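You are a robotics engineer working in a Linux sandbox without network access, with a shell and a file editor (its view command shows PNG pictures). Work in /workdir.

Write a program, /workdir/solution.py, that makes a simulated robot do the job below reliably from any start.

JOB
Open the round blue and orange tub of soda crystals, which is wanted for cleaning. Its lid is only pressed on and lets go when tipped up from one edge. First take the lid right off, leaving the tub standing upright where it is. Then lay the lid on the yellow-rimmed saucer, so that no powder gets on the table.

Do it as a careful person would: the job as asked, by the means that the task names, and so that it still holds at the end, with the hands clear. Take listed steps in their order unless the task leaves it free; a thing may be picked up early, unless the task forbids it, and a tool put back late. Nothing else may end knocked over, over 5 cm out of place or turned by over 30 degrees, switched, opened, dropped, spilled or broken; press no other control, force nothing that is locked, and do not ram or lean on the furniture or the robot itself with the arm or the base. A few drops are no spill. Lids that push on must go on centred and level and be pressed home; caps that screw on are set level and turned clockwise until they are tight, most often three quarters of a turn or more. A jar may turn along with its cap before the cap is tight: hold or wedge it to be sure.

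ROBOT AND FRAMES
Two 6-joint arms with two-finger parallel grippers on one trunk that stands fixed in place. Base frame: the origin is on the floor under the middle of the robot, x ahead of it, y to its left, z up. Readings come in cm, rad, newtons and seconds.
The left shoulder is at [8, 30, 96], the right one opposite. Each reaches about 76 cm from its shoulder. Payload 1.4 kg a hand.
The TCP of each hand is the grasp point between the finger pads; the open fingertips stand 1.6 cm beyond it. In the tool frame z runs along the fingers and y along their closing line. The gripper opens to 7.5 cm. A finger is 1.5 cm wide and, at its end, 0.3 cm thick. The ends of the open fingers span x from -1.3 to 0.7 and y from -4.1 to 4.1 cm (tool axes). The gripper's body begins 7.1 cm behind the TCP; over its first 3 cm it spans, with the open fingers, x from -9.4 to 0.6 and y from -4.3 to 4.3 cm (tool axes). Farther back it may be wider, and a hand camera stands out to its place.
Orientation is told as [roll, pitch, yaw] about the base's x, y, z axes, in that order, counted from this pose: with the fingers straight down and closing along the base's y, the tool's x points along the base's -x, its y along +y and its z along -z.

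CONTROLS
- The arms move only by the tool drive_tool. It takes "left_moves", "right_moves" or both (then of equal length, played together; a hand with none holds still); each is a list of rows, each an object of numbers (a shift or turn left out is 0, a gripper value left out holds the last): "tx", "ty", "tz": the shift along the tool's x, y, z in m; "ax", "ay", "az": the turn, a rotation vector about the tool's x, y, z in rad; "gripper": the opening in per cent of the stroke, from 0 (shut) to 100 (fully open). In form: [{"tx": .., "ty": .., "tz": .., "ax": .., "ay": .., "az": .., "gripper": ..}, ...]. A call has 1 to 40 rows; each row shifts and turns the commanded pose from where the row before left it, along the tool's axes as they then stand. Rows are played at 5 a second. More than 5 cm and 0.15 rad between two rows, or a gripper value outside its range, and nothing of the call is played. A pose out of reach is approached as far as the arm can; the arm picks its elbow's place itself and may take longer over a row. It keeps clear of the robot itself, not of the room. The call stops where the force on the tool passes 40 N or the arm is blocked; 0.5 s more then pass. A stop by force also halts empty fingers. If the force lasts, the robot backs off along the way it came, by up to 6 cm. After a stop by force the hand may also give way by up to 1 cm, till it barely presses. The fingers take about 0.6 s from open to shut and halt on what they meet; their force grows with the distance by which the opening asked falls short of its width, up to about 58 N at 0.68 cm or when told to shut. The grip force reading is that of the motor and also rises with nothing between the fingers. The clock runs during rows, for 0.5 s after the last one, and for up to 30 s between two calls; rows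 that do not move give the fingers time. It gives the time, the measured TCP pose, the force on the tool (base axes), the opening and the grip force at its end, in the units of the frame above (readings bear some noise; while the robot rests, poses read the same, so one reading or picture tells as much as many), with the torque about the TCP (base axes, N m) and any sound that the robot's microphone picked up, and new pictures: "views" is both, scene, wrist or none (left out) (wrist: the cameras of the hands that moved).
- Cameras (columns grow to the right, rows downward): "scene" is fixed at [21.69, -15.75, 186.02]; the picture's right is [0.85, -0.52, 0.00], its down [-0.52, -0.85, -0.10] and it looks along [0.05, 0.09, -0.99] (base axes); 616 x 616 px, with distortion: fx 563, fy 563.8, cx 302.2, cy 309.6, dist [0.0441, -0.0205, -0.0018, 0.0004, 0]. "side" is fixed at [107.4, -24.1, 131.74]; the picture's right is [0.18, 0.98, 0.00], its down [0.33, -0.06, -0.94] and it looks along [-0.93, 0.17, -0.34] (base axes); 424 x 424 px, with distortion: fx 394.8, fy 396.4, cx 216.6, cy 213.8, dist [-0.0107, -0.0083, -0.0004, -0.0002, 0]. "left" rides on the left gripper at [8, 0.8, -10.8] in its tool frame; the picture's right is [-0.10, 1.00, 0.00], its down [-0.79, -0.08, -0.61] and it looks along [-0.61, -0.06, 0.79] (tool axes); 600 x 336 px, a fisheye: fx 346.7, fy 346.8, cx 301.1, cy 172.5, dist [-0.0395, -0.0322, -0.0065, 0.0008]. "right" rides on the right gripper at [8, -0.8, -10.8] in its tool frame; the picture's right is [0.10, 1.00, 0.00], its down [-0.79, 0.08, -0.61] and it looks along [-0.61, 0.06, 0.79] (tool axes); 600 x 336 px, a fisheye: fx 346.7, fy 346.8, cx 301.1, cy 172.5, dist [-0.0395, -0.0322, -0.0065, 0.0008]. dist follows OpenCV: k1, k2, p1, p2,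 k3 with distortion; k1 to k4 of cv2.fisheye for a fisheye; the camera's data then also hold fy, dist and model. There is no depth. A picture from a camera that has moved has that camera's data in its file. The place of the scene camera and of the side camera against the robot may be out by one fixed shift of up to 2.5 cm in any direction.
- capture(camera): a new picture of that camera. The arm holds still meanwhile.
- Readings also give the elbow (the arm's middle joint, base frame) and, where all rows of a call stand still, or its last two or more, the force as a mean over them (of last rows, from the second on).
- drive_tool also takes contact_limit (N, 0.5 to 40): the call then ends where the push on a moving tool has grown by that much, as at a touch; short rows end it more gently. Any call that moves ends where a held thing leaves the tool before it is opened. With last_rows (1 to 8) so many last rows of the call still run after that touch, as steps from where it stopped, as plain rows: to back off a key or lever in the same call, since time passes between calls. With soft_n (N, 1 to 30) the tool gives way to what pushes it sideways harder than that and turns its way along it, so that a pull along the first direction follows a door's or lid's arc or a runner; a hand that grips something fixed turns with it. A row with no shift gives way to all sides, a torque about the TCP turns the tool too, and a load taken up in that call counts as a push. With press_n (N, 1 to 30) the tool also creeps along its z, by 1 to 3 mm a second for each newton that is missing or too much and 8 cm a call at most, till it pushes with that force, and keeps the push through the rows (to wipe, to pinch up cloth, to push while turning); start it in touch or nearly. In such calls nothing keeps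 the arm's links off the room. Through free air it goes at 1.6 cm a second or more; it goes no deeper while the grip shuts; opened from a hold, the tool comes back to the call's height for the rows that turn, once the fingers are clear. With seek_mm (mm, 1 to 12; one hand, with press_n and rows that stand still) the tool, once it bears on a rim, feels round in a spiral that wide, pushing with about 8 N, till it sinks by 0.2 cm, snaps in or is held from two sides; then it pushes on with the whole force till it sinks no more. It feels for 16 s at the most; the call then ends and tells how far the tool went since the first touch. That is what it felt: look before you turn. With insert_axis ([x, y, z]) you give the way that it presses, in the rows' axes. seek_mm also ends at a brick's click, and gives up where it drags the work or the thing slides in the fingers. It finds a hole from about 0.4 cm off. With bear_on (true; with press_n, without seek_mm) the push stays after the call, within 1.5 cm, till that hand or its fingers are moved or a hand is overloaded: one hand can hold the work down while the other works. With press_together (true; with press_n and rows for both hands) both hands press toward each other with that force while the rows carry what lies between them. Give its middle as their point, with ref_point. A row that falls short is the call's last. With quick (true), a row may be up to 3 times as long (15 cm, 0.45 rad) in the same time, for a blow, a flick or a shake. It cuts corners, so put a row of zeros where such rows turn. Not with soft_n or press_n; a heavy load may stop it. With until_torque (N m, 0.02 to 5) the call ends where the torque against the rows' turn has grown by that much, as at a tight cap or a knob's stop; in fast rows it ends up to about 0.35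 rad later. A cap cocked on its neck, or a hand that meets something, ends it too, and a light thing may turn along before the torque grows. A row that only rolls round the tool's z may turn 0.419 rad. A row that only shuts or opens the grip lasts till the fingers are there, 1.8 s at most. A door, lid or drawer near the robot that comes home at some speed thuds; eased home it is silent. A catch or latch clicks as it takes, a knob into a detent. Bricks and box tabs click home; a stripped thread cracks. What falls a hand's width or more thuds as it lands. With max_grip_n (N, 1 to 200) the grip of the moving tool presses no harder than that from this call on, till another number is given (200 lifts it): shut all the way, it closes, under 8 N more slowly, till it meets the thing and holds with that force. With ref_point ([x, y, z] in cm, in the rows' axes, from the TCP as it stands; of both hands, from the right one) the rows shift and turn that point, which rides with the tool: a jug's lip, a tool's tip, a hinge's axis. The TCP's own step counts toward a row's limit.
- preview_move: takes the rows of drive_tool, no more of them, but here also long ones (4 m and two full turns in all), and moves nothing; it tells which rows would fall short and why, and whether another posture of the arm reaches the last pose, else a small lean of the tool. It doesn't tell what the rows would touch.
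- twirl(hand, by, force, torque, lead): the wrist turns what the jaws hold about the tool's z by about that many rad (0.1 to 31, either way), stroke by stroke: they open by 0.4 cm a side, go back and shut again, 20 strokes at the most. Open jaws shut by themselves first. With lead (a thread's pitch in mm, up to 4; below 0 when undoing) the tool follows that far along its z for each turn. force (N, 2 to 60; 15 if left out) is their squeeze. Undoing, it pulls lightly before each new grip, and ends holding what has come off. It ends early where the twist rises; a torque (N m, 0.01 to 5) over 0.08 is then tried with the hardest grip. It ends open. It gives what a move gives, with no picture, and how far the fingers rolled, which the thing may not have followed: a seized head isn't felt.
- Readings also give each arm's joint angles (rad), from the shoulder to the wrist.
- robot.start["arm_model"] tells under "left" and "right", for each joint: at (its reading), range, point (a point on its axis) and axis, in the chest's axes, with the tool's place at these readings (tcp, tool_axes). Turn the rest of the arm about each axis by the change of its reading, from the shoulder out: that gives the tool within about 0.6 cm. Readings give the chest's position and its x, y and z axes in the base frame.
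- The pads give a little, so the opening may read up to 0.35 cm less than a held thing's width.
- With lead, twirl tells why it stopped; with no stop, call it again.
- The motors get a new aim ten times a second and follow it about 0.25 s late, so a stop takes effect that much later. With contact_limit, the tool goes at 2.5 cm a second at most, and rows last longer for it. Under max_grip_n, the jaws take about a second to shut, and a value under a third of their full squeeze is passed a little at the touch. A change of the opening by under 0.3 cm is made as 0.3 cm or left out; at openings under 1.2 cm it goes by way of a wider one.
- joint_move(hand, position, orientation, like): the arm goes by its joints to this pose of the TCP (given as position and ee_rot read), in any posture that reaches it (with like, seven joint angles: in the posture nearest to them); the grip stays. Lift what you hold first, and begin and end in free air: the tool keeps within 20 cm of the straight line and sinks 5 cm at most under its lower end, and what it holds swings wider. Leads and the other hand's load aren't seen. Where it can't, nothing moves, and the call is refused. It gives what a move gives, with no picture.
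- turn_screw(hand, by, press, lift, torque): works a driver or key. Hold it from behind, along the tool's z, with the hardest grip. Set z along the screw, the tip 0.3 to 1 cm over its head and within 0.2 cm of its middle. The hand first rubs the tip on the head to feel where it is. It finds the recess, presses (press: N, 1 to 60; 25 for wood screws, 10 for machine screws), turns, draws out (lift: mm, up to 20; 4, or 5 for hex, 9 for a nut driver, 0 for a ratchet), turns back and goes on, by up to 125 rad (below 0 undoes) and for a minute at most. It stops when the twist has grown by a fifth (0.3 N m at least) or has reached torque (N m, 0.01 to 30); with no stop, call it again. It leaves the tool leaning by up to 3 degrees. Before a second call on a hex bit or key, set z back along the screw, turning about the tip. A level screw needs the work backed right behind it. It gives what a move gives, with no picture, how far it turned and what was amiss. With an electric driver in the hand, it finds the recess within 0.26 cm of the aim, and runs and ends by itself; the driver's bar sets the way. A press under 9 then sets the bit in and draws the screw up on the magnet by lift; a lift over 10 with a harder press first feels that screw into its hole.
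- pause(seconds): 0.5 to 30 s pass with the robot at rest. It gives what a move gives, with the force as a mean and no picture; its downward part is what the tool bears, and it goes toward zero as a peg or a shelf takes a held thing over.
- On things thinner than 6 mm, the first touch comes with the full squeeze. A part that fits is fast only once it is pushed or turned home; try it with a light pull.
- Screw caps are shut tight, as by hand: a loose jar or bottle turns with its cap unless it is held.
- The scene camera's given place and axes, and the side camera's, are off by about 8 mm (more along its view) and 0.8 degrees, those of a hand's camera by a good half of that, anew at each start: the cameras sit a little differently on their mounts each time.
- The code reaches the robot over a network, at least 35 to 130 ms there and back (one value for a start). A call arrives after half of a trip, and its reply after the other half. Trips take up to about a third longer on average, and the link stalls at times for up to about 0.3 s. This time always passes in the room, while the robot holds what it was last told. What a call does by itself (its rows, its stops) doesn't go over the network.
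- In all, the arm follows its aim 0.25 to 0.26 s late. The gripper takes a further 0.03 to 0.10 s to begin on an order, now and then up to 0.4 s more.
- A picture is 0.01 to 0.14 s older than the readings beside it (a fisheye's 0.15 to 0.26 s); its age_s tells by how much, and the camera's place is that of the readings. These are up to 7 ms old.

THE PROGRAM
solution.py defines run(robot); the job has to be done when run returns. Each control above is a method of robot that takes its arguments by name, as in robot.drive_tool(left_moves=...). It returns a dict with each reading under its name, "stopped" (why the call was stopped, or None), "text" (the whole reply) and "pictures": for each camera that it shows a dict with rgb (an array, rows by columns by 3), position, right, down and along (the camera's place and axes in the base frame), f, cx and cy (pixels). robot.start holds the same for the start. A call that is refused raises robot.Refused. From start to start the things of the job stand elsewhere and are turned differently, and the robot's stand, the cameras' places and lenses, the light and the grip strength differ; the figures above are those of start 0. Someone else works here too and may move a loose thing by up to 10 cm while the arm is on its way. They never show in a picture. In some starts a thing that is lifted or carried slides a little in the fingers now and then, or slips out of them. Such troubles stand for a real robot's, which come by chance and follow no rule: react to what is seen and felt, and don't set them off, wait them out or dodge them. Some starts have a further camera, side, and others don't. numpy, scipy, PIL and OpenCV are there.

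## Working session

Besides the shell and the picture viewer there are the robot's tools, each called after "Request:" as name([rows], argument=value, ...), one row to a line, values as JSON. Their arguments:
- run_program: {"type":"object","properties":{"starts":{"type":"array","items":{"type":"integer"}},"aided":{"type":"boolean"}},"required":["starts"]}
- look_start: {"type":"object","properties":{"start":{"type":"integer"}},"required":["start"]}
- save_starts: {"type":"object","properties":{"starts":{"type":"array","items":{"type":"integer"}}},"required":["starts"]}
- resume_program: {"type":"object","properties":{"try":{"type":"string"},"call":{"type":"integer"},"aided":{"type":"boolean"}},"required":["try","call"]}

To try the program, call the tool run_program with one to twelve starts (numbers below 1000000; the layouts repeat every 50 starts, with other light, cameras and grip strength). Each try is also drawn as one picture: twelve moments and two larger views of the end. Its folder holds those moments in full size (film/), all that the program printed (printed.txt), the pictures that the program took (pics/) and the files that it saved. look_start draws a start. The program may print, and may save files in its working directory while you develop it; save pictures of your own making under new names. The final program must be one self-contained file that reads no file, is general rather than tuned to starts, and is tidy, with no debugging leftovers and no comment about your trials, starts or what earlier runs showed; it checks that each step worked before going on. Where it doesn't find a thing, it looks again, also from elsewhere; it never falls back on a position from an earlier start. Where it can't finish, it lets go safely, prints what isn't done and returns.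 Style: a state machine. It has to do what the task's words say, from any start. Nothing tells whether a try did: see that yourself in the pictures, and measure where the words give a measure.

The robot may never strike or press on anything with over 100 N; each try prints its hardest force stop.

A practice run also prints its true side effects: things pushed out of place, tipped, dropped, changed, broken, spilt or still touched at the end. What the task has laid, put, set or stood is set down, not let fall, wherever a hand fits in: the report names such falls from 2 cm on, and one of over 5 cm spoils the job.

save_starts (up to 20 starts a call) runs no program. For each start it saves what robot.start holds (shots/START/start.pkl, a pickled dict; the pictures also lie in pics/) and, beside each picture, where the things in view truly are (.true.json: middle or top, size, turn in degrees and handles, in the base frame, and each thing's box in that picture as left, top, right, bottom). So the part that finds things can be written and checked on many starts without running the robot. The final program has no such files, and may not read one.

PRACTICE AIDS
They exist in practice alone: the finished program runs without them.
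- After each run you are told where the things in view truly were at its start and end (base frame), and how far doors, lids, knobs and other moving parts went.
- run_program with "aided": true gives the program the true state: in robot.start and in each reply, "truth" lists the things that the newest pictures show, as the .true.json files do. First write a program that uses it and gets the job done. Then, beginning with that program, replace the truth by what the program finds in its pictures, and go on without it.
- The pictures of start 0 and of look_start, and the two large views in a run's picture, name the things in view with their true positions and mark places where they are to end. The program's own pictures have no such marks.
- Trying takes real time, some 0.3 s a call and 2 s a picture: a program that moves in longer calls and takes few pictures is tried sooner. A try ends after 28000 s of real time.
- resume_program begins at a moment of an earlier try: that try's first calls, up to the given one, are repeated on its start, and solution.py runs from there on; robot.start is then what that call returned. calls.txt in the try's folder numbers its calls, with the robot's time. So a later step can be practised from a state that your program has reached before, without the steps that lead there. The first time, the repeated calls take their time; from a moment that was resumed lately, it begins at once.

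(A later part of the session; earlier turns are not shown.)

```bash
cd /workdir; cat src/c_kin.py src/d_plan.py
```

```text
# ---------------------------------------------------------------- the arms

class Kinematics:
    """A swivel, three parallel pitch joints, and a wrist whose yaw and roll axes meet."""

    STRAIGHT = np.array([0, 0, np.pi / 2, 0, np.pi / 2, 0])

    def __init__(self, start, hand):
        model, chest = start["arm_model"][hand], np.array(start["chest axes"])
        self.at = np.array(model["at"])[JOINTS]
        self.low, self.high = np.array(model["range"])[JOINTS].T
        self.axis = unit(np.array(model["axis"])[JOINTS] @ chest)
        self.point = start["chest position"] + np.array(model["point"])[JOINTS] @ chest
        self.tcp = start["chest position"] + np.array(model["tcp"]) @ chest
        self.tool = Rotation.from_matrix((np.array(model["tool_axes"]) @ chest).T).as_matrix()

        position, self.straight, points, axes = self.chain(self.STRAIGHT)
        wrist = points[4] + axes[4] * (axes[4] @ (points[5] - points[4]))
        self.wrist = self.straight.T @ (wrist - position)
        self.signs = np.sign(axes[range(6), [2, 1, 1, 1, 2, 0]])
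        self.links = np.diff(np.vstack([points[:4], wrist]), axis=0) @ [1j, 0, 1]
        self.stretched = np.pi / 2 - np.angle(self.links[2] / self.links[1])

    def chain(self, q):
        """The tool's position and axes, and a point and the axis of each joint."""
        rotation, shift, points, axes = np.eye(3), np.zeros(3), [], []
        for point, axis, angle in zip(self.point, self.axis, q - self.at):
            points.append(rotation @ point + shift)
            axes.append(rotation @ axis)
            rotation = rotation @ turn(axis * angle)
            shift = points[-1] - rotation @ point
        return rotation @ self.tcp + shift, rotation @ self.tool, np.array(points), np.array(axes)

    def pose(self, q):
        return self.chain(q)[:2]

    def solve(self, position, axes, least_bend=-np.inf):
        """The joint angles for a pose, whatever their limits; too far bends the elbow backward."""
        reach = position + axes @ self.wrist - self.point[0]
        swivel = azimuth_of(reach)
        pitch, yaw, roll = Rotation.from_matrix(
            turn(-swivel * UP) @ axes @ self.straight.T).as_euler("YZX")
        foot, upper, fore, hand = self.links
        goal = reach[2] + 1j * np.hypot(*reach[:2]) - foot - hand * np.exp(1j * pitch)
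        cosine = (abs(goal) ** 2 - abs(upper) ** 2 - abs(fore) ** 2) / (2 * abs(upper * fore))
        bend = np.arccos(max(cosine, -1)) if cosine < 1 else -np.arccosh(cosine)
        elbow = max(bend, least_bend) - np.angle(fore / upper)
        shoulder = np.angle(goal / (upper + fore * np.exp(1j * elbow)))
        angles = [swivel, shoulder, elbow, pitch - shoulder - elbow, yaw, roll]
        return self.STRAIGHT + self.signs * angles

    def margin(self, q):
        """How far the joints are from their limits, a stretched elbow and a locked wrist."""
        bend = q[2] - self.stretched
        return min(*(q - self.low), *(self.high - q), bend * abs(bend) - 0.03, np.sin(q[4]) - 0.2)

    def reaches(self, q, room):
        return np.all((self.low + room < q) & (q < self.high - room)) and q[2] > self.stretched

    def give(self, q, force, point=TIP):
        """By how much the soft joints must be aimed beyond q to push so at a point of the tool."""
        position, tool, points, axes = self.chain(q)
        return np.cross(axes, position + tool @ point - points) @ force / 100 / STIFFNESS

    def strain(self, q, aim, most_lag=10.5, most_force=27.0):
        """How hard the arm is held off its aim; well past 1 the robot takes it for blocked."""
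        position, _, points, axes = self.chain(q)
        levers, lag = np.cross(axes, position - points), self.pose(aim)[0] - position
        force = 100 * np.linalg.solve(levers.T @ (levers / STIFFNESS[:, None]), lag)
        return max(np.linalg.norm(lag) / most_lag, np.sqrt(np.linalg.norm(force) / most_force))

    def balls(self, q):
        """Centres and radii of balls that stand for the hand and the forearm."""
        position, tool, points, _ = self.chain(q)
        forearm = np.linspace(points[3], points[2], 4)
        return np.vstack([position + HULL[:, :3] @ tool.T, forearm]), np.r_[HULL[:, 3], [3.3] * 4]

    def lowest(self, q):
        centres, radii = self.balls(q)
        return (centres[:, 2] - radii).min()


class Arm:
    """One arm: its readings, its aim, and what its camera has told about its errors."""

    def __init__(self, robot, hand):
        self.robot, self.hand = robot, hand
        self.kin = Kinematics(robot.start, hand)
        self.read(robot.start)
        self.aim = self.q
        self.home = np.array([self.q[0], -0.12, 1.52, 1.35, np.pi / 2, 0.0])  # raised, drawn back
        self.holds_lid = False
        self.offset = np.zeros(3)  # a thing's place in the readings, against that in the layout
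        self.lean = np.eye(3)  # turns true directions into those of the readings
        self.mount = np.zeros(3)  # the camera's true place against its given one, tool axes
        self.finger_views = []
        self.calibrate(Picture(robot.start["pictures"][hand]))

    def read(self, reply):
        self.position = np.array(reply[f"{self.hand}_position"])
        rotation = Rotation.from_euler("xyz", reply[f"{self.hand}_ee_rot"])
        self.axes = rotation.as_matrix() @ FINGERS_DOWN
        self.tip = self.position + self.axes @ TIP
        self.q = np.array(reply[f"{self.hand}_joint angles"])[JOINTS]
        self.width = reply[f"{self.hand}_width"]

    def calibrate(self, picture):
        """Place the camera on its mount by where it sees the open fingers."""
        self.finger_views.append((picture, self.position, self.axes, self.width))
        self.mount = np.zeros(3)
        for step, count in ((0.08, 19), (0.025, 4)):
            line = np.arange(-count, count + 1) * step
            shifts = self.mount + lattice(line, line, line[1::2]) @ picture.axes @ self.axes
            self.mount = shifts[sum(finger_match(*v, shifts) for v in self.finger_views).argmax()]

    def picture(self):
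        """A new picture of the hand's camera, with the hand and what it holds masked."""
        data = self.robot.capture(camera=self.hand)["pictures"][self.hand]
        if self.width > STROKE - 0.5 and len(self.finger_views) < 2:
            self.calibrate(Picture(data))
        picture = Picture(data)
        picture.position += self.axes @ self.mount
        finger = np.vstack([FINGER, [[0.8, 2.4, -7], [-9, 0, -7]]]) + [0, self.width / 2, 0]
        body = np.array([[x, y, z] for x in (1.5, -9) for y in (-6, 6) for z in (-6.6, -9)])
        parts = [finger, finger * [1, -1, 1], body] + [HELD_LID] * self.holds_lid
        for part in parts:
            picture.hide(self.position + part @ self.axes.T)
        return picture

    def feels_lid(self):
        return 0.6 < self.width < 1.4

    def locate(self, picture, outline, guess, span):
        """Where a level thing is in the arm's readings, or None; also learns how these lean."""
        top, normal = self.apparent(guess), self.lean @ UP
        fit = search(picture, outline, top, normal, span)
        expected = np.linalg.norm(fit.top - top) < 1.2 and fit.normal @ normal > np.cos(0.06)
        if fit.found <= 30 or fit.share <= (0.45 if expected or fit.merit() > 100 else 0.65):
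            return None
        self.lean = turn(np.cross(UP, fit.normal))
        return self.actual(fit.top)

    def apparent(self, point):
        """Where the camera sees a point that the fingertips reach at these readings."""
        return self.tip + self.lean @ (point - self.tip)

    def actual(self, point):
        """The readings at which the fingertips reach a point that the camera sees here."""
        return self.tip + self.lean.T @ (point - self.tip)

    def solve(self, tip, axes, least_bend=-np.inf):
        """The joint readings at which the fingertips are at `tip` and the tool truly has `axes`."""
        return self.kin.solve(tip - self.lean @ axes @ TIP, self.lean @ axes, least_bend)

    def angles(self, tip, axes):
        """The same for a pose that has to be in reach."""
        q = self.solve(tip, axes)
        if not self.kin.reaches(q, -0.05):
            raise Setback(f"the {self.hand} arm does not reach")
        return q

    def straight(self, tip, axes):
        """Aims that take the fingertips along a line, leading each joint by its friction."""
        here = self.lean.T @ self.axes
        swing = turn_vector(axes @ here.T)
        parts = np.linspace(0, 1, int(np.linalg.norm(tip - self.tip) / 2) + 2)
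        poses = [(self.tip + f * (tip - self.tip), turn(f * swing) @ here) for f in parts]
        line = np.array([self.solve(*pose, LEAST_BEND) for pose in poses])
        steps, lead = np.diff(line, axis=0), self.aim - self.q
        ways = np.clip(steps / 0.002, -1, 1)
        leads = ways * np.clip(np.sign(steps) * lead, FRICTION_LAG, 2 * FRICTION_LAG)
        return list(line[1:] + self.q - line[0] + leads)

    def shifted(self, shift):
        """The aim for moving the hand a little while it keeps pushing as it does."""
        here, there = (self.kin.solve(self.position + s, self.axes, LEAST_BEND) for s in (0, shift))
        return self.aim + there - here

    def overhead(self, goal, floor):
        """Aims that lead to `goal` with the whole hand above `floor` on the way."""
        path, start = [self.aim], self.kin.pose(self.aim)
        for rise in np.arange(1.5, floor - self.kin.lowest(self.aim) + 1.5, 1.5):
            q = self.kin.solve(start[0] + rise * UP, start[1])
            if not self.kin.reaches(q, 0.03):
                break
            path.append(q)
        for q in np.linspace(path[-1], goal, 14)[:-1]:
            while self.kin.lowest(q) < floor and q[1] > self.kin.low[1] + 0.1:
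                q[1] -= 0.01
            path.append(q)
        return path + [goal]

    def course(self, path, pace):
        """A path cut fine, and how many rows it takes to get to each of its points."""
        path = np.clip([self.aim, *path], self.kin.low + 0.01, self.kin.high - 0.01)
        fine = np.vstack([self.aim, *(np.linspace(a, b, 4)[1:] for a, b in zip(path, path[1:]))])
        poses = [self.kin.pose(q) for q in fine]
        steps = [max(np.linalg.norm(b[0] - a[0]) / pace,
                     np.linalg.norm(turn_vector(b[1] @ a[1].T)) / 0.11, 1e-6)
                 for a, b in zip(poses, poses[1:])]
        return fine, np.r_[0, np.cumsum(steps)]

    def rows(self, aims, width):
        """The rows of drive_tool that lead through these aims."""
        poses, rows = [self.kin.pose(q) for q in (self.aim, *aims)], []
        for (a, axes), (b, then) in zip(poses, poses[1:]):
            step = np.r_[axes.T @ (b - a) / 100, turn_vector(axes.T @ then)]
            rows.append(dict(zip(("tx", "ty", "tz", "ax", "ay", "az"), step.tolist())))
            if width is not None:
                rows[-1]["gripper"] = float(np.clip(100 * width / STROKE, 0, 100))
        return rows


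class Arms:
    """Both arms, driven alone or together along paths of joint angles."""

    def __init__(self, robot):
        self.robot = robot
        self.both = [Arm(robot, hand) for hand in HANDS]

    def drive(self, paths, widths=None, pace=3.5, rest=1, **options):
        """Follow the paths at `pace` cm a row, then rest some rows; a stop is a setback."""
        courses = {arm: arm.course(path, pace) for arm, path in paths.items()}
        count = max(int(np.ceil(rows[-1])) for _, rows in courses.values())
        parts = np.r_[np.linspace(0, 1, max(count, 1) + 1)[1:], [1] * rest]
        for chunk in np.array_split(parts, (len(parts) + 39) // 40):
            moves = {}
            for arm, (fine, rows) in courses.items():
                aims = np.column_stack([np.interp(chunk * rows[-1], rows, q) for q in fine.T])
                moves[f"{arm.hand}_moves"] = arm.rows(aims, (widths or {}).get(arm))
                arm.aim = aims[-1]
            reply = self.robot.drive_tool(**moves, **options)
            for arm in self.both:
                arm.read(reply)
                if reply["stopped"]:
                    arm.aim = arm.q
            if reply["stopped"]:
                raise Setback(reply["stopped"])
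            if count > 1 and "out of reach" in reply["text"]:  # the later rows are left out
                for arm in paths:
                    arm.aim = arm.q
                    self.reset(arm)
                raise Setback("a move has fallen short")

    def reset(self, arm):
        """Set the robot's commanded pose to the arm's aim; a stop leaves the two apart."""
        position, axes = arm.kin.pose(arm.aim)
        orientation = Rotation.from_matrix(axes @ FINGERS_DOWN).as_euler("xyz")
        try:
            arm.read(self.robot.joint_move(hand=arm.hand, position=position.tolist(),
                                           orientation=orientation.tolist(),
                                           like=np.insert(arm.aim, 2, 0).tolist()))
        except self.robot.Refused as refusal:
            print(f"The {arm.hand} arm's aim stays uncertain: {refusal}")

    def settle(self, poses, tolerance=0.25, **options):
        """Bring the fingertips to their poses, making up for sag and friction."""
        for _ in range(4):
            paths = {arm: arm.straight(tip, axes) for arm, (tip, axes) in poses.items()
                     if np.linalg.norm((arm.tip - tip) * [0.6, 0.6, 1]) > tolerance}
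            if paths:
                self.drive(paths, **options)

    def glide(self, arm, tip, axes, pace):
        self.drive({arm: arm.straight(tip, axes)}, pace=pace)

    def grip(self, arm, width, **options):
        self.drive({arm: []}, {arm: width}, **options)


# ---------------------------------------------------------------- planning

# The squeeze asked for, the lag and the force that an arm's strain is measured against, the
# prying arm's upward push, and its jaws' stroke.
Attempt = namedtuple("Attempt", "squeeze lag force lift stroke")
ATTEMPTS = (Attempt(12.0, 8.9, 21.0, 3.0, 2.0),
            Attempt(16.5, 10.0, 36.0, 3.5, 2.3),
            Attempt(21.0, 10.8, 60.0, 4.0, 2.6))
LIGHT_HOLD, EASING = Attempt(6.0, 10.0, 36.0, 0.0, 0.0), 2.5  # for a tub at the end of the reach
USUAL_SQUEEZE, AMPLE_SQUEEZE = 14.0, 18.0
PRY_DEPTH, PRY_WIDTH, PRY_LEAN = 2.25, 0.4, np.radians(7)
SWAYS = np.radians([0, 8, 16])
BRACE_DOWNWARD = 0.3
BRACES = ((36, 3.4, 0.0), (32, 3.2, 0.1), (28, 3.0, 0.4))  # dip in degrees, depth, drawback
BRACE_LOOKOUTS = ((48, 7.5, 11.7), (40, 6.5, 12.3), (32, 5.5, 12.8))  # dip in degrees, up, back
PINCH_DEPTH, PINCH_WIDTH, OVERHANG, GRIP = 0.4, 3.0, 2.8, 30
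SCOOP_DIP, SCOOP_BITE = np.radians(10), 1.2
SCOOP_ROOM = 2.0  # a lid that is shifted so far bares enough of the tub's rim to rest a finger on
DRAW_RISE = 3.6  # enough for the far edge of a lid that sags in the pinch to clear the tub's rim
CARRY_RISE = 7.0
LAY_SHORT = 2.0  # how far before the saucer's middle the fingertips set the lid down
LAY_LEAD = 0.5  # how far beyond that middle the lid then is; it slides back when let go
LAY_DIP, LEAVE_DIP = np.radians([14, 38])
LEAVE_WIDTH = 3.5
LEAVE_PATH = ((1.8, -0.1), (2.4, 4.2))  # how far up and back the opened hand goes from the lid
STANDOFF = 2.6
CLUTTER_HEIGHT = 5.0  # small things may stand about unseen
HOPELESS = 25.0  # the cost of a pinch that is not worth trying


@dataclass
class Layout:
    """The top of the tub's lid and the middle of the saucer's rim."""
    tub: np.ndarray
    saucer: np.ndarray
    seating: Seating

    def crowding(self, centres, radii):
        """How near these balls come to the table, the things and the trunk; inf if they touch."""
        heights = centres[:, 2] - (self.tub[2] - TUB_HEIGHT)
        rooms = [heights, np.maximum(centres[:, 0] - 15, centres[:, 2] - 103)]
        for middle, radius, height in ((self.tub, LID_RADIUS, TUB_HEIGHT),
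                                       (self.saucer, SAUCER_RADIUS + 2, SAUCER_HEIGHT)):
            outside = np.linalg.norm(level(centres - middle), axis=1) - radius
            rooms.append(np.maximum(outside, heights - height))
        room = (np.array(rooms) - radii).min()
        beyond = level(centres - self.tub) @ (self.saucer - self.tub) < 0
        stoop = (CLUTTER_HEIGHT - heights + radii)[beyond].max(initial=0)
        return np.inf if room < 0.5 else 0.4 * max(3.0 - room, 0) ** 2 + stoop


def read_layout(picture, earlier):
    """The layout that a fixed camera shows, or None."""
    discs = find_discs(picture, SURVEY_HEIGHT)[:2]
    if len(discs) < 2:
        return None
    saucer, lid = sorted(discs, key=lambda disc: disc.lidness)
    tub = lid.placed(LID_RADIUS)
    if earlier:
        if abs(tub[2] - earlier.tub[2]) > TUB_HEIGHT / 2:
            return None
        tub = lid.at_height(earlier.tub[2], LID_RADIUS)
    rim = tub[2] - TUB_HEIGHT + SAUCER_HEIGHT
    return Layout(tub, saucer.at_height(rim, SAUCER_RADIUS), Seating())


@dataclass
class Approach:
    """How a hand meets the tub's wall."""
    arm: Arm
    ahead: np.ndarray  # the way it comes
    push: np.ndarray  # its force for each newton of squeeze
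    axes: np.ndarray
    depth: float  # under the top of the lid
    width: float

    @property
    def distance(self):
        """How far before the tub's axis the fingertips touch."""
        aside = self.width / 2 * np.cross(UP, self.ahead) @ self.axes[:, 1]
        return np.sqrt(wall_radius(self.depth) ** 2 - aside ** 2)

    def pose(self, top, gap=0.0):
        corner = self.axes[:, 0] * TIP_HALF_WIDTH * np.clip(8 * self.ahead @ self.axes[:, 0], -1, 1)
        return top - (self.distance + gap) * self.ahead - self.depth * UP - corner, self.axes

    def slack(self, top):
        """How far the fingertips are below their height."""
        return self.pose(top)[0][2] - self.arm.tip[2]

    def is_at(self, top):
        """Whether the fingertips are at the tub rather than on their way to it."""
        return abs(self.slack(top)) < 4 and flat_distance(self.arm.tip, self.pose(top)[0]) < 5

    def lookout(self, top, scale):
        """A pose above the things from which the hand's camera has the tub in view."""
        x, y, z = self.axes.T
        if abs(y[2]) > 0.5:
            views = [(9.5 * UP - 10.5 * unit(level(z)) + 2 * unit(level(x)), self.axes)]
        else:
            views = [(up * UP - back * self.ahead, level_grip(azimuth_of(z), np.radians(dip)))
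                     for dip, up, back in BRACE_LOOKOUTS]
        easier = np.sign(np.cross(z, top - self.arm.kin.point[0])[2]) * UP
        swings = [turn(angle * easier) for angle in np.arange(0, 0.6, 0.08)]
        poses = [(top + size * swing @ place, swing @ axes)
                 for size in (scale, 1.0) for place, axes in views for swing in swings]
        return max(poses, key=lambda pose: min(self.arm.kin.margin(self.arm.solve(*pose)), 0.15))

    def give(self, q):
        """The joints' give for each newton of squeeze, whose level part aims at the tub's axis."""
        kin, axis = self.arm.kin, TIP + self.distance * self.ahead @ self.axes
        return kin.give(q, level(self.push), axis) + kin.give(q, self.push[2] * UP)

    def hardship(self, layout):
        poses = [self.pose(layout.tub, gap) for gap in (0.0, STANDOFF + 0.5)]
        return hardship(self.arm, layout, poses, self.give)


def hardship(arm, layout, poses, give=None):
    """How badly the poses suit an arm, the first being that of its work."""
    kin, cost = arm.kin, 0.0
    for index, (tip, axes) in enumerate(poses):
        q = arm.solve(tip + arm.offset, axes)
        margin = kin.margin(q)
        if margin < -0.5:
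            return np.inf
        if index == 0:
            centres, radii = kin.balls(q)
            centres = tip + (centres[1:] - centres[0]) @ arm.lean
            cost += layout.crowding(centres, radii[1:])
        if index == 0 and give:
            loaded = q + USUAL_SQUEEZE * give(q)
            margin = min(margin, kin.margin(loaded) + 0.1)
            most = USUAL_SQUEEZE / max(kin.strain(q, loaded), 0.1)
            cost += 0.03 * max(AMPLE_SQUEEZE - most, 0) ** 2 + 40 * max(0.1 - margin, 0)
        cost += 20 * max(0.3 - margin, 0) ** 2 + 60 * max(0.03 - margin, 0)
    return cost


def awkwardness(slant):
    """The drawback of meeting the wall aslant; past 30 degrees the pads lose their hold."""
    return slant ** 2 + 8 * max(abs(slant) - 0.53, 0)


def pry_ways(arm, azimuth):
    """Approaches, with their drawbacks, in which only the lower finger's pad meets the wall."""
    inward, aside = heading(azimuth), heading(azimuth + np.pi / 2)
    for slant in np.radians([0, 10, -10, 20, -20, 30, -30, 36, -36]):
        for sway in SWAYS[:3 if slant else 1]:
            y = unit(UP - inward * np.tan(PRY_LEAN) + aside * np.tan(sway) * np.sign(slant))
            z = heading(azimuth + slant)
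            z = unit(z - UP * (z @ y) / y[2])
            drawback = awkwardness(slant) + (4 * sway) ** 2
            for side in (1, -1):
                axes = np.column_stack([np.cross(side * y, z), side * y, z])
                yield drawback, Approach(arm, inward, inward, axes, PRY_DEPTH, PRY_WIDTH)


def brace_ways(arm, azimuth):
    """Approaches, with their drawbacks, in which the wall lies between the wide open fingertips."""
    push = heading(azimuth) - BRACE_DOWNWARD * UP
    for slant in np.radians([0, 10, -10, 20, -20, 30, -30, 38, -38]):
        for dip, depth, drawback in BRACES:
            ahead, axes = heading(azimuth + slant), level_grip(azimuth + slant, np.radians(dip))
            yield drawback + awkwardness(slant), Approach(arm, ahead, push, axes, depth, STROKE)


def pinch_ways(arm, side, lid):
    """Approaches, with their drawbacks, to where the lid stands out or else gapes."""
    for azimuth in np.radians(np.arange(-150, 151, 7.5)):
        ahead, axes = heading(azimuth), side_grip(azimuth, 0.04, side)
        depth, overhang = PINCH_DEPTH + lid.droop(ahead), lid.overhang(ahead)
        way = Approach(arm, ahead, np.zeros(3), axes, depth, PINCH_WIDTH)
        if lid.recedes(ahead):  # a lid that has to be shoved on first may take the tub along
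            yield (3 if lid.askew else 10) + 10 * (lid.offset + overhang) / lid.offset, way
        elif overhang > -0.04:
            yield 4 * (lid.offset - overhang) / max(lid.offset, 0.2), way


def dislike(way, failed):
    """The drawback of an approach for being like those that have failed."""
    return sum(other.arm is way.arm and other.width == way.width and other.ahead @ way.ahead > 0.97
               for other in failed)


def best_way(ways, layout, failed, bound):
    """The least cost and its approach; those with a drawback over `bound` are passed over."""
    best = np.inf, None
    for cost, way in ways:
        cost += dislike(way, failed)
        if cost < min(best[0], bound):
            cost += way.hardship(layout)
            if cost < best[0]:
                best = cost, way
    return best


def plan_clamp(arms, layout, failed):
    """The prying and the bracing hand's approaches, from opposite sides of the tub."""
    best = np.inf, None
    for azimuth in np.radians(np.arange(-155, -24, 5)):
        sides = list(zip(arms, (azimuth, azimuth + np.pi)))
        for prying, bracing in (sides, sides[::-1]):
            cost, brace = best_way(brace_ways(*bracing), layout, failed, best[0])
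            if cost < best[0]:
                extra, pry = best_way(pry_ways(*prying), layout, failed, best[0] - cost)
                if cost + extra < best[0]:
                    best = cost + extra, (pry, brace)
    if best[1] is None:
        raise Setback("the hands cannot get at the tub from two sides")
    return best[1]


@dataclass
class Laying:
    """How a hand that holds the lid by its rim comes at the saucer."""
    azimuth: float
    side: float

    def pose(self, saucer, rise, dip=0.0, back=0.0):
        """The pose with the lid over the saucer's middle and the fingertips `rise` over its rim."""
        tip = saucer - (LAY_SHORT + back) * heading(self.azimuth) + rise * UP
        return tip, side_grip(self.azimuth, dip, self.side)


def plan_lay(arm, layout, side):
    """The least cost of laying the lid with this hand, and the way to do it."""
    best, saucer = (np.inf, None), layout.saucer
    for azimuth in np.radians(np.arange(-120, 121, 10)):
        lay = Laying(azimuth, side)
        coming = [lay.pose(saucer, 3.0, LAY_DIP), lay.pose(saucer, 6.0), lay.pose(saucer, 16.0)]
        leaving = [lay.pose(saucer, rise, LEAVE_DIP, back) for rise, back in LEAVE_PATH[::-1]]
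        cost = hardship(arm, layout, coming) + hardship(arm, layout, leaving)
        facing = heading(azimuth) @ unit(saucer - layout.tub)
        cost += max(facing, 0) * max(34 - flat_distance(saucer, layout.tub), 0) / 8
        if cost < best[0]:
            best = cost, lay
    return best


def plan_pinch(arms, layout, failed):
    """The approach of the hand that is to take the lid by its rim and carry it."""
    best = np.inf, None
    for arm in arms:
        for side in (1, -1):
            laying, _ = plan_lay(arm, layout, side)
            if laying < best[0]:
                ways = pinch_ways(arm, side, layout.seating)
                cost, pinch = best_way(ways, layout, failed, best[0] - laying)
                if cost < HOPELESS and laying + cost < best[0]:
                    best = laying + cost, (pinch,)
    if best[1] is None:
        raise Setback("no hand can take the lid to the saucer")
    return best[1]
```

```bash
cd /workdir; cat src/e_job.py
```

```text
# ---------------------------------------------------------------- the job

class Job:
    """The state machine: each state is a method that returns the next one, or None at the end."""

    def __init__(self, robot):
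        self.robot = robot
        self.arms = Arms(robot)
        self.layout = None
        self.ways = ()  # the approaches in use
        self.failed = []  # approaches that came to nothing
        self.attempt = 0  # the index of the attempt that is next
        self.squeeze = 0.0
        self.loads = {}  # by how much each arm is aimed into the tub for that squeeze
        self.eased = False
        self.tub_seen = None  # the tub as the working hand's camera last saw it
        self.closed_at = None  # the lid's place in the layout before it was pulled at
        self.seat = None  # where the fingertips took the lid
        self.bite = 0.0  # how much deeper than on a lid that lies square they took it
        self.laying = None
        self.saucer = None  # its place in the readings of the arm that carries the lid
        self.lid_loose = self.lid_off = self.lid_laid = False
        self.setbacks = []

    # ------------------------------------------------------------ moving

    def top(self, arm):
        """The top of the tub's lid in this arm's readings."""
        return self.layout.tub + arm.offset

    def travel(self, goals, widths=None):
        """Move over the things to these joint angles; an arm without a goal goes home."""
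        paths = {}
        for arm in self.arms.both:
            floor = self.top(arm)[2] + 3.5 if self.layout else arm.kin.lowest(arm.home)
            if arm in goals or np.abs(arm.aim - arm.home).max() > 0.05:
                paths[arm] = arm.overhead(goals.get(arm, arm.home), floor)
        if paths:
            self.arms.drive(paths, widths)

    def park(self, swing=0.0):
        """Take both arms home, clear of the things, and swing them outward by this angle."""
        goals = {arm: arm.home + [swing * np.sign(arm.kin.point[0, 1]), 0, 0, 0, 0, 0]
                 for arm in self.arms.both}
        self.travel(goals)
        for arm in goals:
            self.arms.reset(arm)

    def move_to(self, gap, **options):
        """Take the fingertips straight to this distance from the tub's wall."""
        self.arms.drive({way.arm: way.arm.straight(*way.pose(self.top(way.arm), gap))
                         for way in self.ways}, **options)

    def mend_heights(self):
        """Bring fingertips that are too high or too low to their heights on the tub."""
        self.arms.settle({way.arm: (way.arm.tip + way.slack(self.top(way.arm)) * UP, way.axes)
                          for way in self.ways}, 0.45, pace=0.5)

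    def touch(self, gap):
        """Line the fingertips up by sight, then bring them slowly to the wall."""
        for way in self.ways:
            for _ in range(3):
                change = self.find_tub(way.arm, NEAR)
                self.arms.settle({way.arm: way.pose(self.top(way.arm), 1.8)}, 0.4)
                if change < 0.5 or self.layout.seating.askew:  # a lid alone shows badly edge-on
                    break
        self.arms.settle({way.arm: way.pose(self.top(way.arm), 0.9) for way in self.ways}, pace=1.0)
        self.move_to(gap, pace=0.4)
        self.mend_heights()

    def touch_lid(self, gap):
        """Bring the fingertips to the loose lid, and note where it belongs on the tub."""
        self.touch(gap)
        if not self.layout.seating.askew:
            self.closed_at = self.layout.tub - level(self.layout.seating.shift)

    def back_off(self, gap, pace=1.0):
        """Take the hands from the tub, lowering them first so that a raised lid is not dragged."""
        for way in self.ways:
            if way.arm.feels_lid():  # a prying finger that has passed the skirt shuts on the lid
                way.depth += way.slack(self.top(way.arm))
                way.width, self.lid_loose = PINCH_WIDTH, True
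                self.arms.grip(way.arm, way.width)
        self.mend_heights()
        self.move_to(gap, pace=pace)

    def let_go(self, pace):
        """Open the hands and, if they are at the tub, take them from it."""
        for way in self.ways:
            way.arm.holds_lid = False
            self.arms.grip(way.arm, way.width)
        if any(way.is_at(self.top(way.arm)) for way in self.ways):
            self.back_off(STANDOFF + OVERHANG * self.lid_loose, pace)

    def next_attempt(self):
        """The attempt that is next, made gentler for each time that an arm was stopped."""
        attempt, stops = ATTEMPTS[self.attempt], sum("blocked" in s for s in self.setbacks)
        if stops:
            first, share = ATTEMPTS[0], 0.9 ** (stops - 1)
            return attempt._replace(lag=share * first.lag, force=share * first.force, lift=0.0)
        return attempt

    def strains(self, loads, attempt):
        """Whether aiming the arms so much farther into the tub is more than one of them bears."""
        return any(arm.kin.strain(arm.q, arm.aim + load, attempt.lag, attempt.force) > 1
                   for arm, load in loads.items())

    def press(self, attempt):
        """Squeeze the tub's wall between the two hands, as hard as asked or as they can."""
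        brace, touches = self.ways[1], [way.arm.tip for way in self.ways]
        self.squeeze, self.loads = 0.0, {way.arm: 0.0 for way in self.ways}
        for step in [3.0] * 7 + [1.5, 0.75]:
            force = self.squeeze + step
            loads = {way.arm: force * way.give(way.arm.q) for way in self.ways}
            more = {arm: load - self.loads[arm] for arm, load in loads.items()}
            if force > attempt.squeeze or self.strains(more, attempt):
                continue
            self.arms.drive({arm: [arm.aim + load] for arm, load in more.items()}, rest=0)
            self.squeeze, self.loads = force, loads
            if brace.slack(self.top(brace.arm)) > 0.8:
                brace.push = level(brace.push)
            if any(flat_distance(way.arm.tip, tip) > 2.2 for way, tip in zip(self.ways, touches)):
                self.relax(pace=3.5)
                raise Setback("the tub slides between the hands")

    def relax(self, pace=1.0):
        """End the squeeze."""
        paths = {arm: [arm.aim - load] for arm, load in self.loads.items()}
        self.arms.drive(paths, pace=pace, rest=0)

    def take_rim(self, arm):
        """Shut the jaws and feel whether the lid is between them."""
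        self.arms.grip(arm, 0.0, max_grip_n=GRIP, rest=2)
        if not arm.feels_lid():
            raise Setback("the fingers missed the lid's rim")

    def carry_to(self, arm, tip, axes):
        """Take the lid, held level and clear of the tub, to this pose."""
        self.arms.drive({arm: arm.overhead(arm.angles(tip, axes), self.top(arm)[2] + 2)}, pace=2.0)

    # ------------------------------------------------------------ looking

    def view(self, camera):
        return Picture(self.robot.capture(camera=camera)["pictures"][camera])

    def fixed_views(self):
        return (self.view(c) for c in ("scene", "side") if c in self.robot.start["pictures"])

    def clear_views(self):
        """Pictures of the fixed cameras with the arms parked, then with them swung aside."""
        for swing in (0.0, 0.3):
            self.park(swing)
            yield from self.fixed_views()

    def adopt(self, layout):
        """Take over a new layout, in which either the lid or the whole tub may have moved."""
        pulled_at = self.lid_loose and self.closed_at is not None
        if pulled_at and ASKEW < flat_distance(layout.tub, self.closed_at) < TUB_TOP_RADIUS:
            layout.seating = Seating.cocked(level(layout.tub - self.closed_at))
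        elif self.layout:
            if self.lid_loose and not self.layout.seating.askew:
                layout.seating = self.layout.seating
            moved = level(layout.tub - self.layout.tub)
            for arm in self.arms.both:  # the hands' own cameras have followed a small drift
                arm.offset -= moved if np.linalg.norm(moved) < 3.0 else level(arm.offset)
        self.layout = layout

    def find_tub(self, arm, span):
        """Correct the tub's place by the hand's camera; gives the size of the correction."""
        before = self.top(arm)
        top = arm.locate(arm.picture(), self.layout.seating.outline, before, span)
        if top is None:
            self.lid_loose |= self.closed_at is not None  # a lid that was pulled at may lie askew
            raise Setback("the tub and its lid are not where they were")
        if flat_distance(top, before) > MOST_MISMATCH:  # the tub has been moved, not the saucer
            self.layout.tub = self.layout.tub + level(top - before)
        arm.offset = top - self.layout.tub
        return np.linalg.norm(top - before)

    def sight(self, plan):
        """Plan the approaches, look at the tub from their lookouts, and plan anew by that."""
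        scale = 1 + 0.2 * (len(self.setbacks) % 3)
        for look in range(5):
            self.ways = plan(self.arms.both, self.layout, self.failed)
            goals = {way.arm: way.arm.angles(*way.lookout(self.top(way.arm), scale))
                     for way in self.ways}
            self.travel(goals, {way.arm: way.width if look else STROKE for way in self.ways})
            if max([self.find_tub(way.arm, FAR) for way in self.ways]) < 2.0 and look:
                self.move_to(STANDOFF, widths={way.arm: way.width for way in self.ways}, pace=1.5)
                return
        raise Setback("the looks at the tub do not agree")

    def tub_at_hand(self, arm):
        """The tub as the camera of a hand that touches it shows it."""
        picture, top = arm.picture(), arm.apparent(self.top(arm))
        return max((fit_outline(picture, self.layout.seating.outline, top, arm.lean @ UP, reach)
                    for reach in ((14, 8, 4, 3), (8, 4, 3))), key=Fit.merit)

    def lid_gap(self, arm):
        """How far the lid's near edge stands above its seat on the tub; nan if that is unclear."""
        picture, tub = arm.picture(), self.tub_seen
        body = fit_outline(picture, body_outline, tub.top, tub.normal, slack=0.5, lean=0.04)
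        return lid_rise(picture, body) if body.share > 0.5 else np.nan

    # ------------------------------------------------------------ states: loosening the lid

    def survey(self):
        """Find the tub and the saucer."""
        for picture in self.clear_views():
            layout = read_layout(picture, self.layout)
            if layout:
                self.adopt(layout)
                return self.sight_lid if self.lid_loose else self.sight_tub
        raise Setback("the saucer and the tub with its lid are not both in view")

    def sight_tub(self):
        """Bring the hands before the tub's wall, on opposite sides."""
        self.sight(plan_clamp)
        return self.clamp

    def clamp(self):
        """Take the tub between the two hands."""
        attempt = self.next_attempt()
        self.touch(0.0)
        loads = {way.arm: attempt.squeeze * way.give(way.arm.q) for way in self.ways}
        if self.strains(loads, attempt) and not self.eased:
            return self.ease
        self.press(attempt)
        return self.pry

    def ease(self):
        """Draw the tub a finger's breadth nearer if the arms are too stretched to squeeze it."""
        self.eased, arms = True, [way.arm for way in self.ways]
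        self.press(LIGHT_HOLD)
        shift = EASING * unit(level(arms[0].kin.point[0] - self.layout.tub))
        self.arms.drive({arm: [arm.shifted(shift)] for arm in arms}, pace=0.4)
        for arm in arms:
            arm.offset += 0.7 * shift
        self.relax()
        self.back_off(STANDOFF + 0.5)
        return self.sight_tub

    def pry(self):
        """Open the jaws under the lid's skirt so that its edge comes up, and ease it down again."""
        way, attempt = self.ways[0], self.next_attempt()
        self.attempt = (self.attempt + 1) % len(ATTEMPTS)
        arm, clamped, self.closed_at = way.arm, way.arm.aim, None
        for lift in np.arange(min(attempt.lift, 0.35 * self.squeeze), 0, -0.4):
            lifting = arm.shifted(0.25 * UP) + arm.kin.give(arm.q, lift * UP)
            if arm.kin.strain(arm.q, lifting, attempt.lag, attempt.force) < 1.13:
                self.arms.drive({arm: [lifting]}, {arm: PRY_WIDTH + 0.5}, rest=0)
                break
        self.tub_seen = self.tub_at_hand(arm)
        slack = np.clip(way.slack(self.top(arm)) + 0.3, -0.4, 0.8)
        width = PRY_WIDTH + 0.5 + attempt.stroke + slack
        for further in (0.0, 0.5):
            self.lid_loose = True  # if the stroke is cut short, a pull at the lid has to tell
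            self.arms.grip(arm, width + further, rest=0)
            self.lid_loose = self.lid_gap(arm) > 0.14
            if self.lid_loose:
                break
        self.arms.drive({arm: [clamped]}, {arm: PRY_WIDTH}, rest=0)
        return self.unclamp

    def unclamp(self):
        """Let go of the tub; if the lid has held, a harder attempt follows."""
        self.relax()
        self.back_off(STANDOFF + 0.5)
        if self.lid_loose:
            self.ways = ()
            return self.survey
        if self.attempt:
            return self.clamp
        raise Setback("the lid does not let go")

    # ------------------------------------------------------------ states: moving the lid

    def sight_lid(self):
        """Bring one hand before the loose lid's rim."""
        self.sight(plan_pinch)
        return self.pinch

    def pinch(self):
        """Take the loose lid by as much as it stands out from the tub's wall."""
        way = self.ways[0]
        arm, planned = way.arm, self.layout.seating
        if not planned.askew:
            self.layout.seating = read_seating(arm.picture(), arm.apparent(self.top(arm)),
                                               arm.lean @ UP)
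        lid = self.layout.seating
        way.depth = PINCH_DEPTH + lid.droop(way.ahead)
        if planned.recedes(way.ahead) and lid.recedes(way.ahead):
            return self.scoop
        self.bite = min(lid.overhang(way.ahead), OVERHANG)
        if self.bite < -0.08:
            raise Setback("the lid does not stand out toward the hand")
        self.touch_lid(-0.2 - self.bite)
        self.take_rim(arm)
        self.seat = arm.tip
        return self.free if self.bite < OVERHANG - 0.7 else self.lift

    def scoop(self):
        """Slide the lower finger in over the tub's rim, under the raised edge of a shifted lid."""
        way, lid = self.ways[0], self.layout.seating
        arm, dip = way.arm, turn(SCOOP_DIP * np.cross(UP, way.ahead))
        self.ways = (replace(way, axes=dip @ way.axes, depth=way.depth - PINCH_WIDTH / 2),)
        shove = max(SCOOP_ROOM + lid.overhang(way.ahead), 0)
        self.touch_lid(-shove if shove else 0.4)
        for forward, down in ((-0.25, 1.5), (SCOOP_BITE + (0.6 if shove else 1.0), 0.8)):
            self.arms.glide(arm, arm.tip + forward * way.ahead - down * UP, dip @ way.axes, 0.5)
        self.take_rim(arm)
        self.ways, self.bite = (way,), SCOOP_BITE
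        self.layout.seating = Seating.cocked(level(lid.shift) + shove * way.ahead)
        self.seat = level(arm.tip) + (self.top(arm)[2] - LID_HEIGHT) * UP
        return self.draw

    def free(self):
        """Raise the lid a little and see to it that the tub stays behind."""
        way = self.ways[0]
        arm, askew = way.arm, self.layout.seating.askew
        self.tub_seen = self.tub_at_hand(arm)
        for rise, back in ((1.4, 0.0), (1.8, 0.15), (2.2, 0.3), (2.8, 0.3)):
            tip = self.seat + rise * UP - back * way.ahead  # the lower finger must not rub the wall
            self.arms.glide(arm, tip, way.axes, 0.5)
            if arm.tip[2] > self.seat[2] + 1.1 and (askew or self.lid_gap(arm) > 0.5):
                return self.draw
        self.arms.glide(arm, self.seat, way.axes, 0.5)
        self.lid_loose = False
        raise Setback("the lid does not come off")

    def draw(self):
        """Draw the lid out over the tub's rim and rest it there."""
        way, lid = self.ways[0], self.layout.seating
        arm, back = way.arm, self.seat - level(lid.shift) - OVERHANG * way.ahead
        for tip in (self.seat, back):
            self.arms.glide(arm, tip + DRAW_RISE * UP, way.axes, 0.7)
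        self.arms.settle({arm: (back + 0.4 * UP, way.axes)}, 0.3, pace=0.5)
        self.arms.grip(arm, PINCH_WIDTH)
        if not lid.askew:
            body = self.tub_seen.top - lid.shift, self.tub_seen.normal
            if body_shift(arm.picture(), *body, -way.ahead) > OVERHANG / 2:
                self.arms.glide(arm, self.seat, way.axes, 0.5)
                raise Setback("the tub has come along with the lid")
        self.seat = back + (OVERHANG - self.bite) * way.ahead
        return self.regrip

    def regrip(self):
        """Take the lid again, now with the fingers well over and under it."""
        way = self.ways[0]
        arm, deep = way.arm, self.seat - 0.1 * way.ahead - 0.2 * UP
        for back in (flat_distance(arm.tip, deep), 0.0):
            self.arms.settle({arm: (deep - back * way.ahead, way.axes)}, 0.3, pace=0.7)
        self.take_rim(arm)
        return self.lift

    def lift(self):
        """Take the lid right off the tub."""
        way = self.ways[0]
        way.arm.holds_lid = self.lid_off = True
        self.arms.glide(way.arm, self.seat + CARRY_RISE * UP, way.axes, 0.8)
        return self.carry

    def carry(self):
        """Bring the lid over the saucer as the hand's camera shows it."""
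        arm = self.ways[0].arm
        _, self.laying = plan_lay(arm, self.layout, np.sign(arm.axes[2, 1]))
        if self.laying is None:
            raise Setback("the hand cannot get at the saucer")
        self.saucer = self.layout.saucer + arm.offset
        self.carry_to(arm, *self.laying.pose(self.saucer, TUB_HEIGHT - SAUCER_HEIGHT + CARRY_RISE))
        self.arms.glide(arm, *self.laying.pose(self.saucer, 12.0), 1.5)
        for rise, span in ((9.0, FAR), (6.5, NEAR)):
            saucer = arm.locate(arm.picture(), saucer_outline, self.saucer, span)
            if saucer is None:
                raise Setback("the saucer is not where it was")
            self.saucer = saucer
            self.arms.settle({arm: self.laying.pose(saucer, rise)}, 0.4, pace=1.5)
        self.layout.saucer[:2] = (self.saucer - arm.offset)[:2]
        return self.line_up

    def line_up(self):
        """Tip the lid toward the saucer and centre it as the camera overhead shows the two."""
        arm, ahead, rise = self.ways[0].arm, heading(self.laying.azimuth), 5.4
        normal = unit(UP + LAY_DIP * ahead)
        unseen = "the saucer does not show under the lid"
        for _ in range(4):
            self.arms.settle({arm: self.laying.pose(self.saucer, rise, LAY_DIP)}, 0.3, pace=1.0)
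            if not arm.feels_lid():
                raise Setback("the lid has slipped from the fingers")
            stray = lid_stray(self.view("scene"), self.layout.saucer, rise, normal)
            if stray is None and unseen not in self.setbacks:  # after that, the hand's view must do
                raise Setback(unseen)
            if stray is None or np.linalg.norm(stray - LAY_LEAD * ahead) < 0.9:
                return self.lay
            self.saucer = self.saucer - (stray - LAY_LEAD * ahead)
        raise Setback("the lid does not come over the saucer's middle")

    def lay(self):
        """Set the lid's far edge down on the saucer; whatever stops the hand ends the descent."""
        arm, pose = self.ways[0].arm, self.laying.pose
        with suppress(Setback):
            self.arms.glide(arm, *pose(self.saucer, 2.4, LAY_DIP), 0.5)
        return self.release

    def release(self):
        """Open, and let the lid's near edge slide down off the lower finger."""
        arm, pose = self.ways[0].arm, self.laying.pose
        arm.holds_lid = False
        self.arms.grip(arm, LEAVE_WIDTH)
        for rise, back in LEAVE_PATH:
            self.arms.glide(arm, *pose(self.saucer, rise, LEAVE_DIP, back), 0.5)
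        return self.check

    def check(self):
        """See where the lid has come to lie; one that is back on the tub is taken again."""
        self.ways = ()
        for picture in self.clear_views():
            if find_lid(picture, self.layout.tub, UP, 4.0) is not None:
                self.lid_off = False
                return self.survey
            stray = lid_stray(picture, self.layout.saucer, 0.6)
            if stray is None:  # the saucer's rim may be hidden
                self.lid_laid = find_lid(picture, self.layout.saucer, UP, 2.5) is not None
            else:
                self.lid_laid = np.linalg.norm(stray) < 3.0
            if self.lid_laid:
                return self.finish
        self.setbacks.append("the lid shows neither on the saucer nor on the tub")
        return self.finish

    def finish(self):
        """Leave the hands clear of everything."""
        self.park()

    # ------------------------------------------------------------ states: after a setback

    def recover(self):
        """Get the hands clear of the things and begin again with a fresh look."""
        if any(arm.holds_lid and arm.feels_lid() for arm in self.arms.both):
            return self.bring_back
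        for pace in (1.0, 3.5, 3.5):  # a retreat that is itself stopped is taken up again
            with suppress(Setback, self.robot.Refused):
                self.let_go(pace)
                break
        self.failed += self.ways
        self.ways = ()
        if self.lid_laid or len(self.setbacks) >= MOST_SETBACKS:
            return self.finish
        return self.check if self.lid_off else self.survey

    def bring_back(self):
        """Hold the lid over the tub again and look for the saucer anew."""
        way = self.ways[0]
        self.carry_to(way.arm, self.seat + CARRY_RISE * UP, way.axes)
        if self.setbacks[-2:-1] != self.setbacks[-1:] and len(self.setbacks) < MOST_SETBACKS:
            for picture in self.fixed_views():
                for disc in find_discs(picture, SURVEY_HEIGHT):
                    saucer = disc.at_height(self.layout.saucer[2], SAUCER_RADIUS)
                    if (flat_distance(saucer, self.layout.tub) > LID_RADIUS + SAUCER_RADIUS - 1
                            and abs(disc.placed(SAUCER_RADIUS)[2] - saucer[2]) < 5):
                        self.layout.saucer = saucer
                        return self.carry
        return self.put_back

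    def put_back(self):
        """Rest the lid on the tub, standing out so far that the lower finger misses the rim."""
        way = self.ways[0]
        spare = max(self.layout.seating.overhang(way.ahead) - OVERHANG, 0)
        for rise in (DRAW_RISE, 0.3):
            tip = self.seat - (0.6 - spare) * way.ahead + rise * UP
            self.arms.settle({way.arm: (tip, way.axes)}, 0.3, pace=0.5)
        way.arm.holds_lid = self.lid_off = False
        return self.recover


def run(robot):
    job = Job(robot)
    state = job.survey
    while state is not None:
        try:
            state = state()
        except (Setback, robot.Refused) as setback:
            job.setbacks.append(str(setback))
            state = job.recover if len(job.setbacks) < MOST_SETBACKS + 4 else None
    if not job.lid_laid:
        undone = "lay the lid" if job.lid_off else "take the lid off the tub and lay it"
        print(f"Not done: {undone} on the saucer ({job.setbacks[-1]}).")
```

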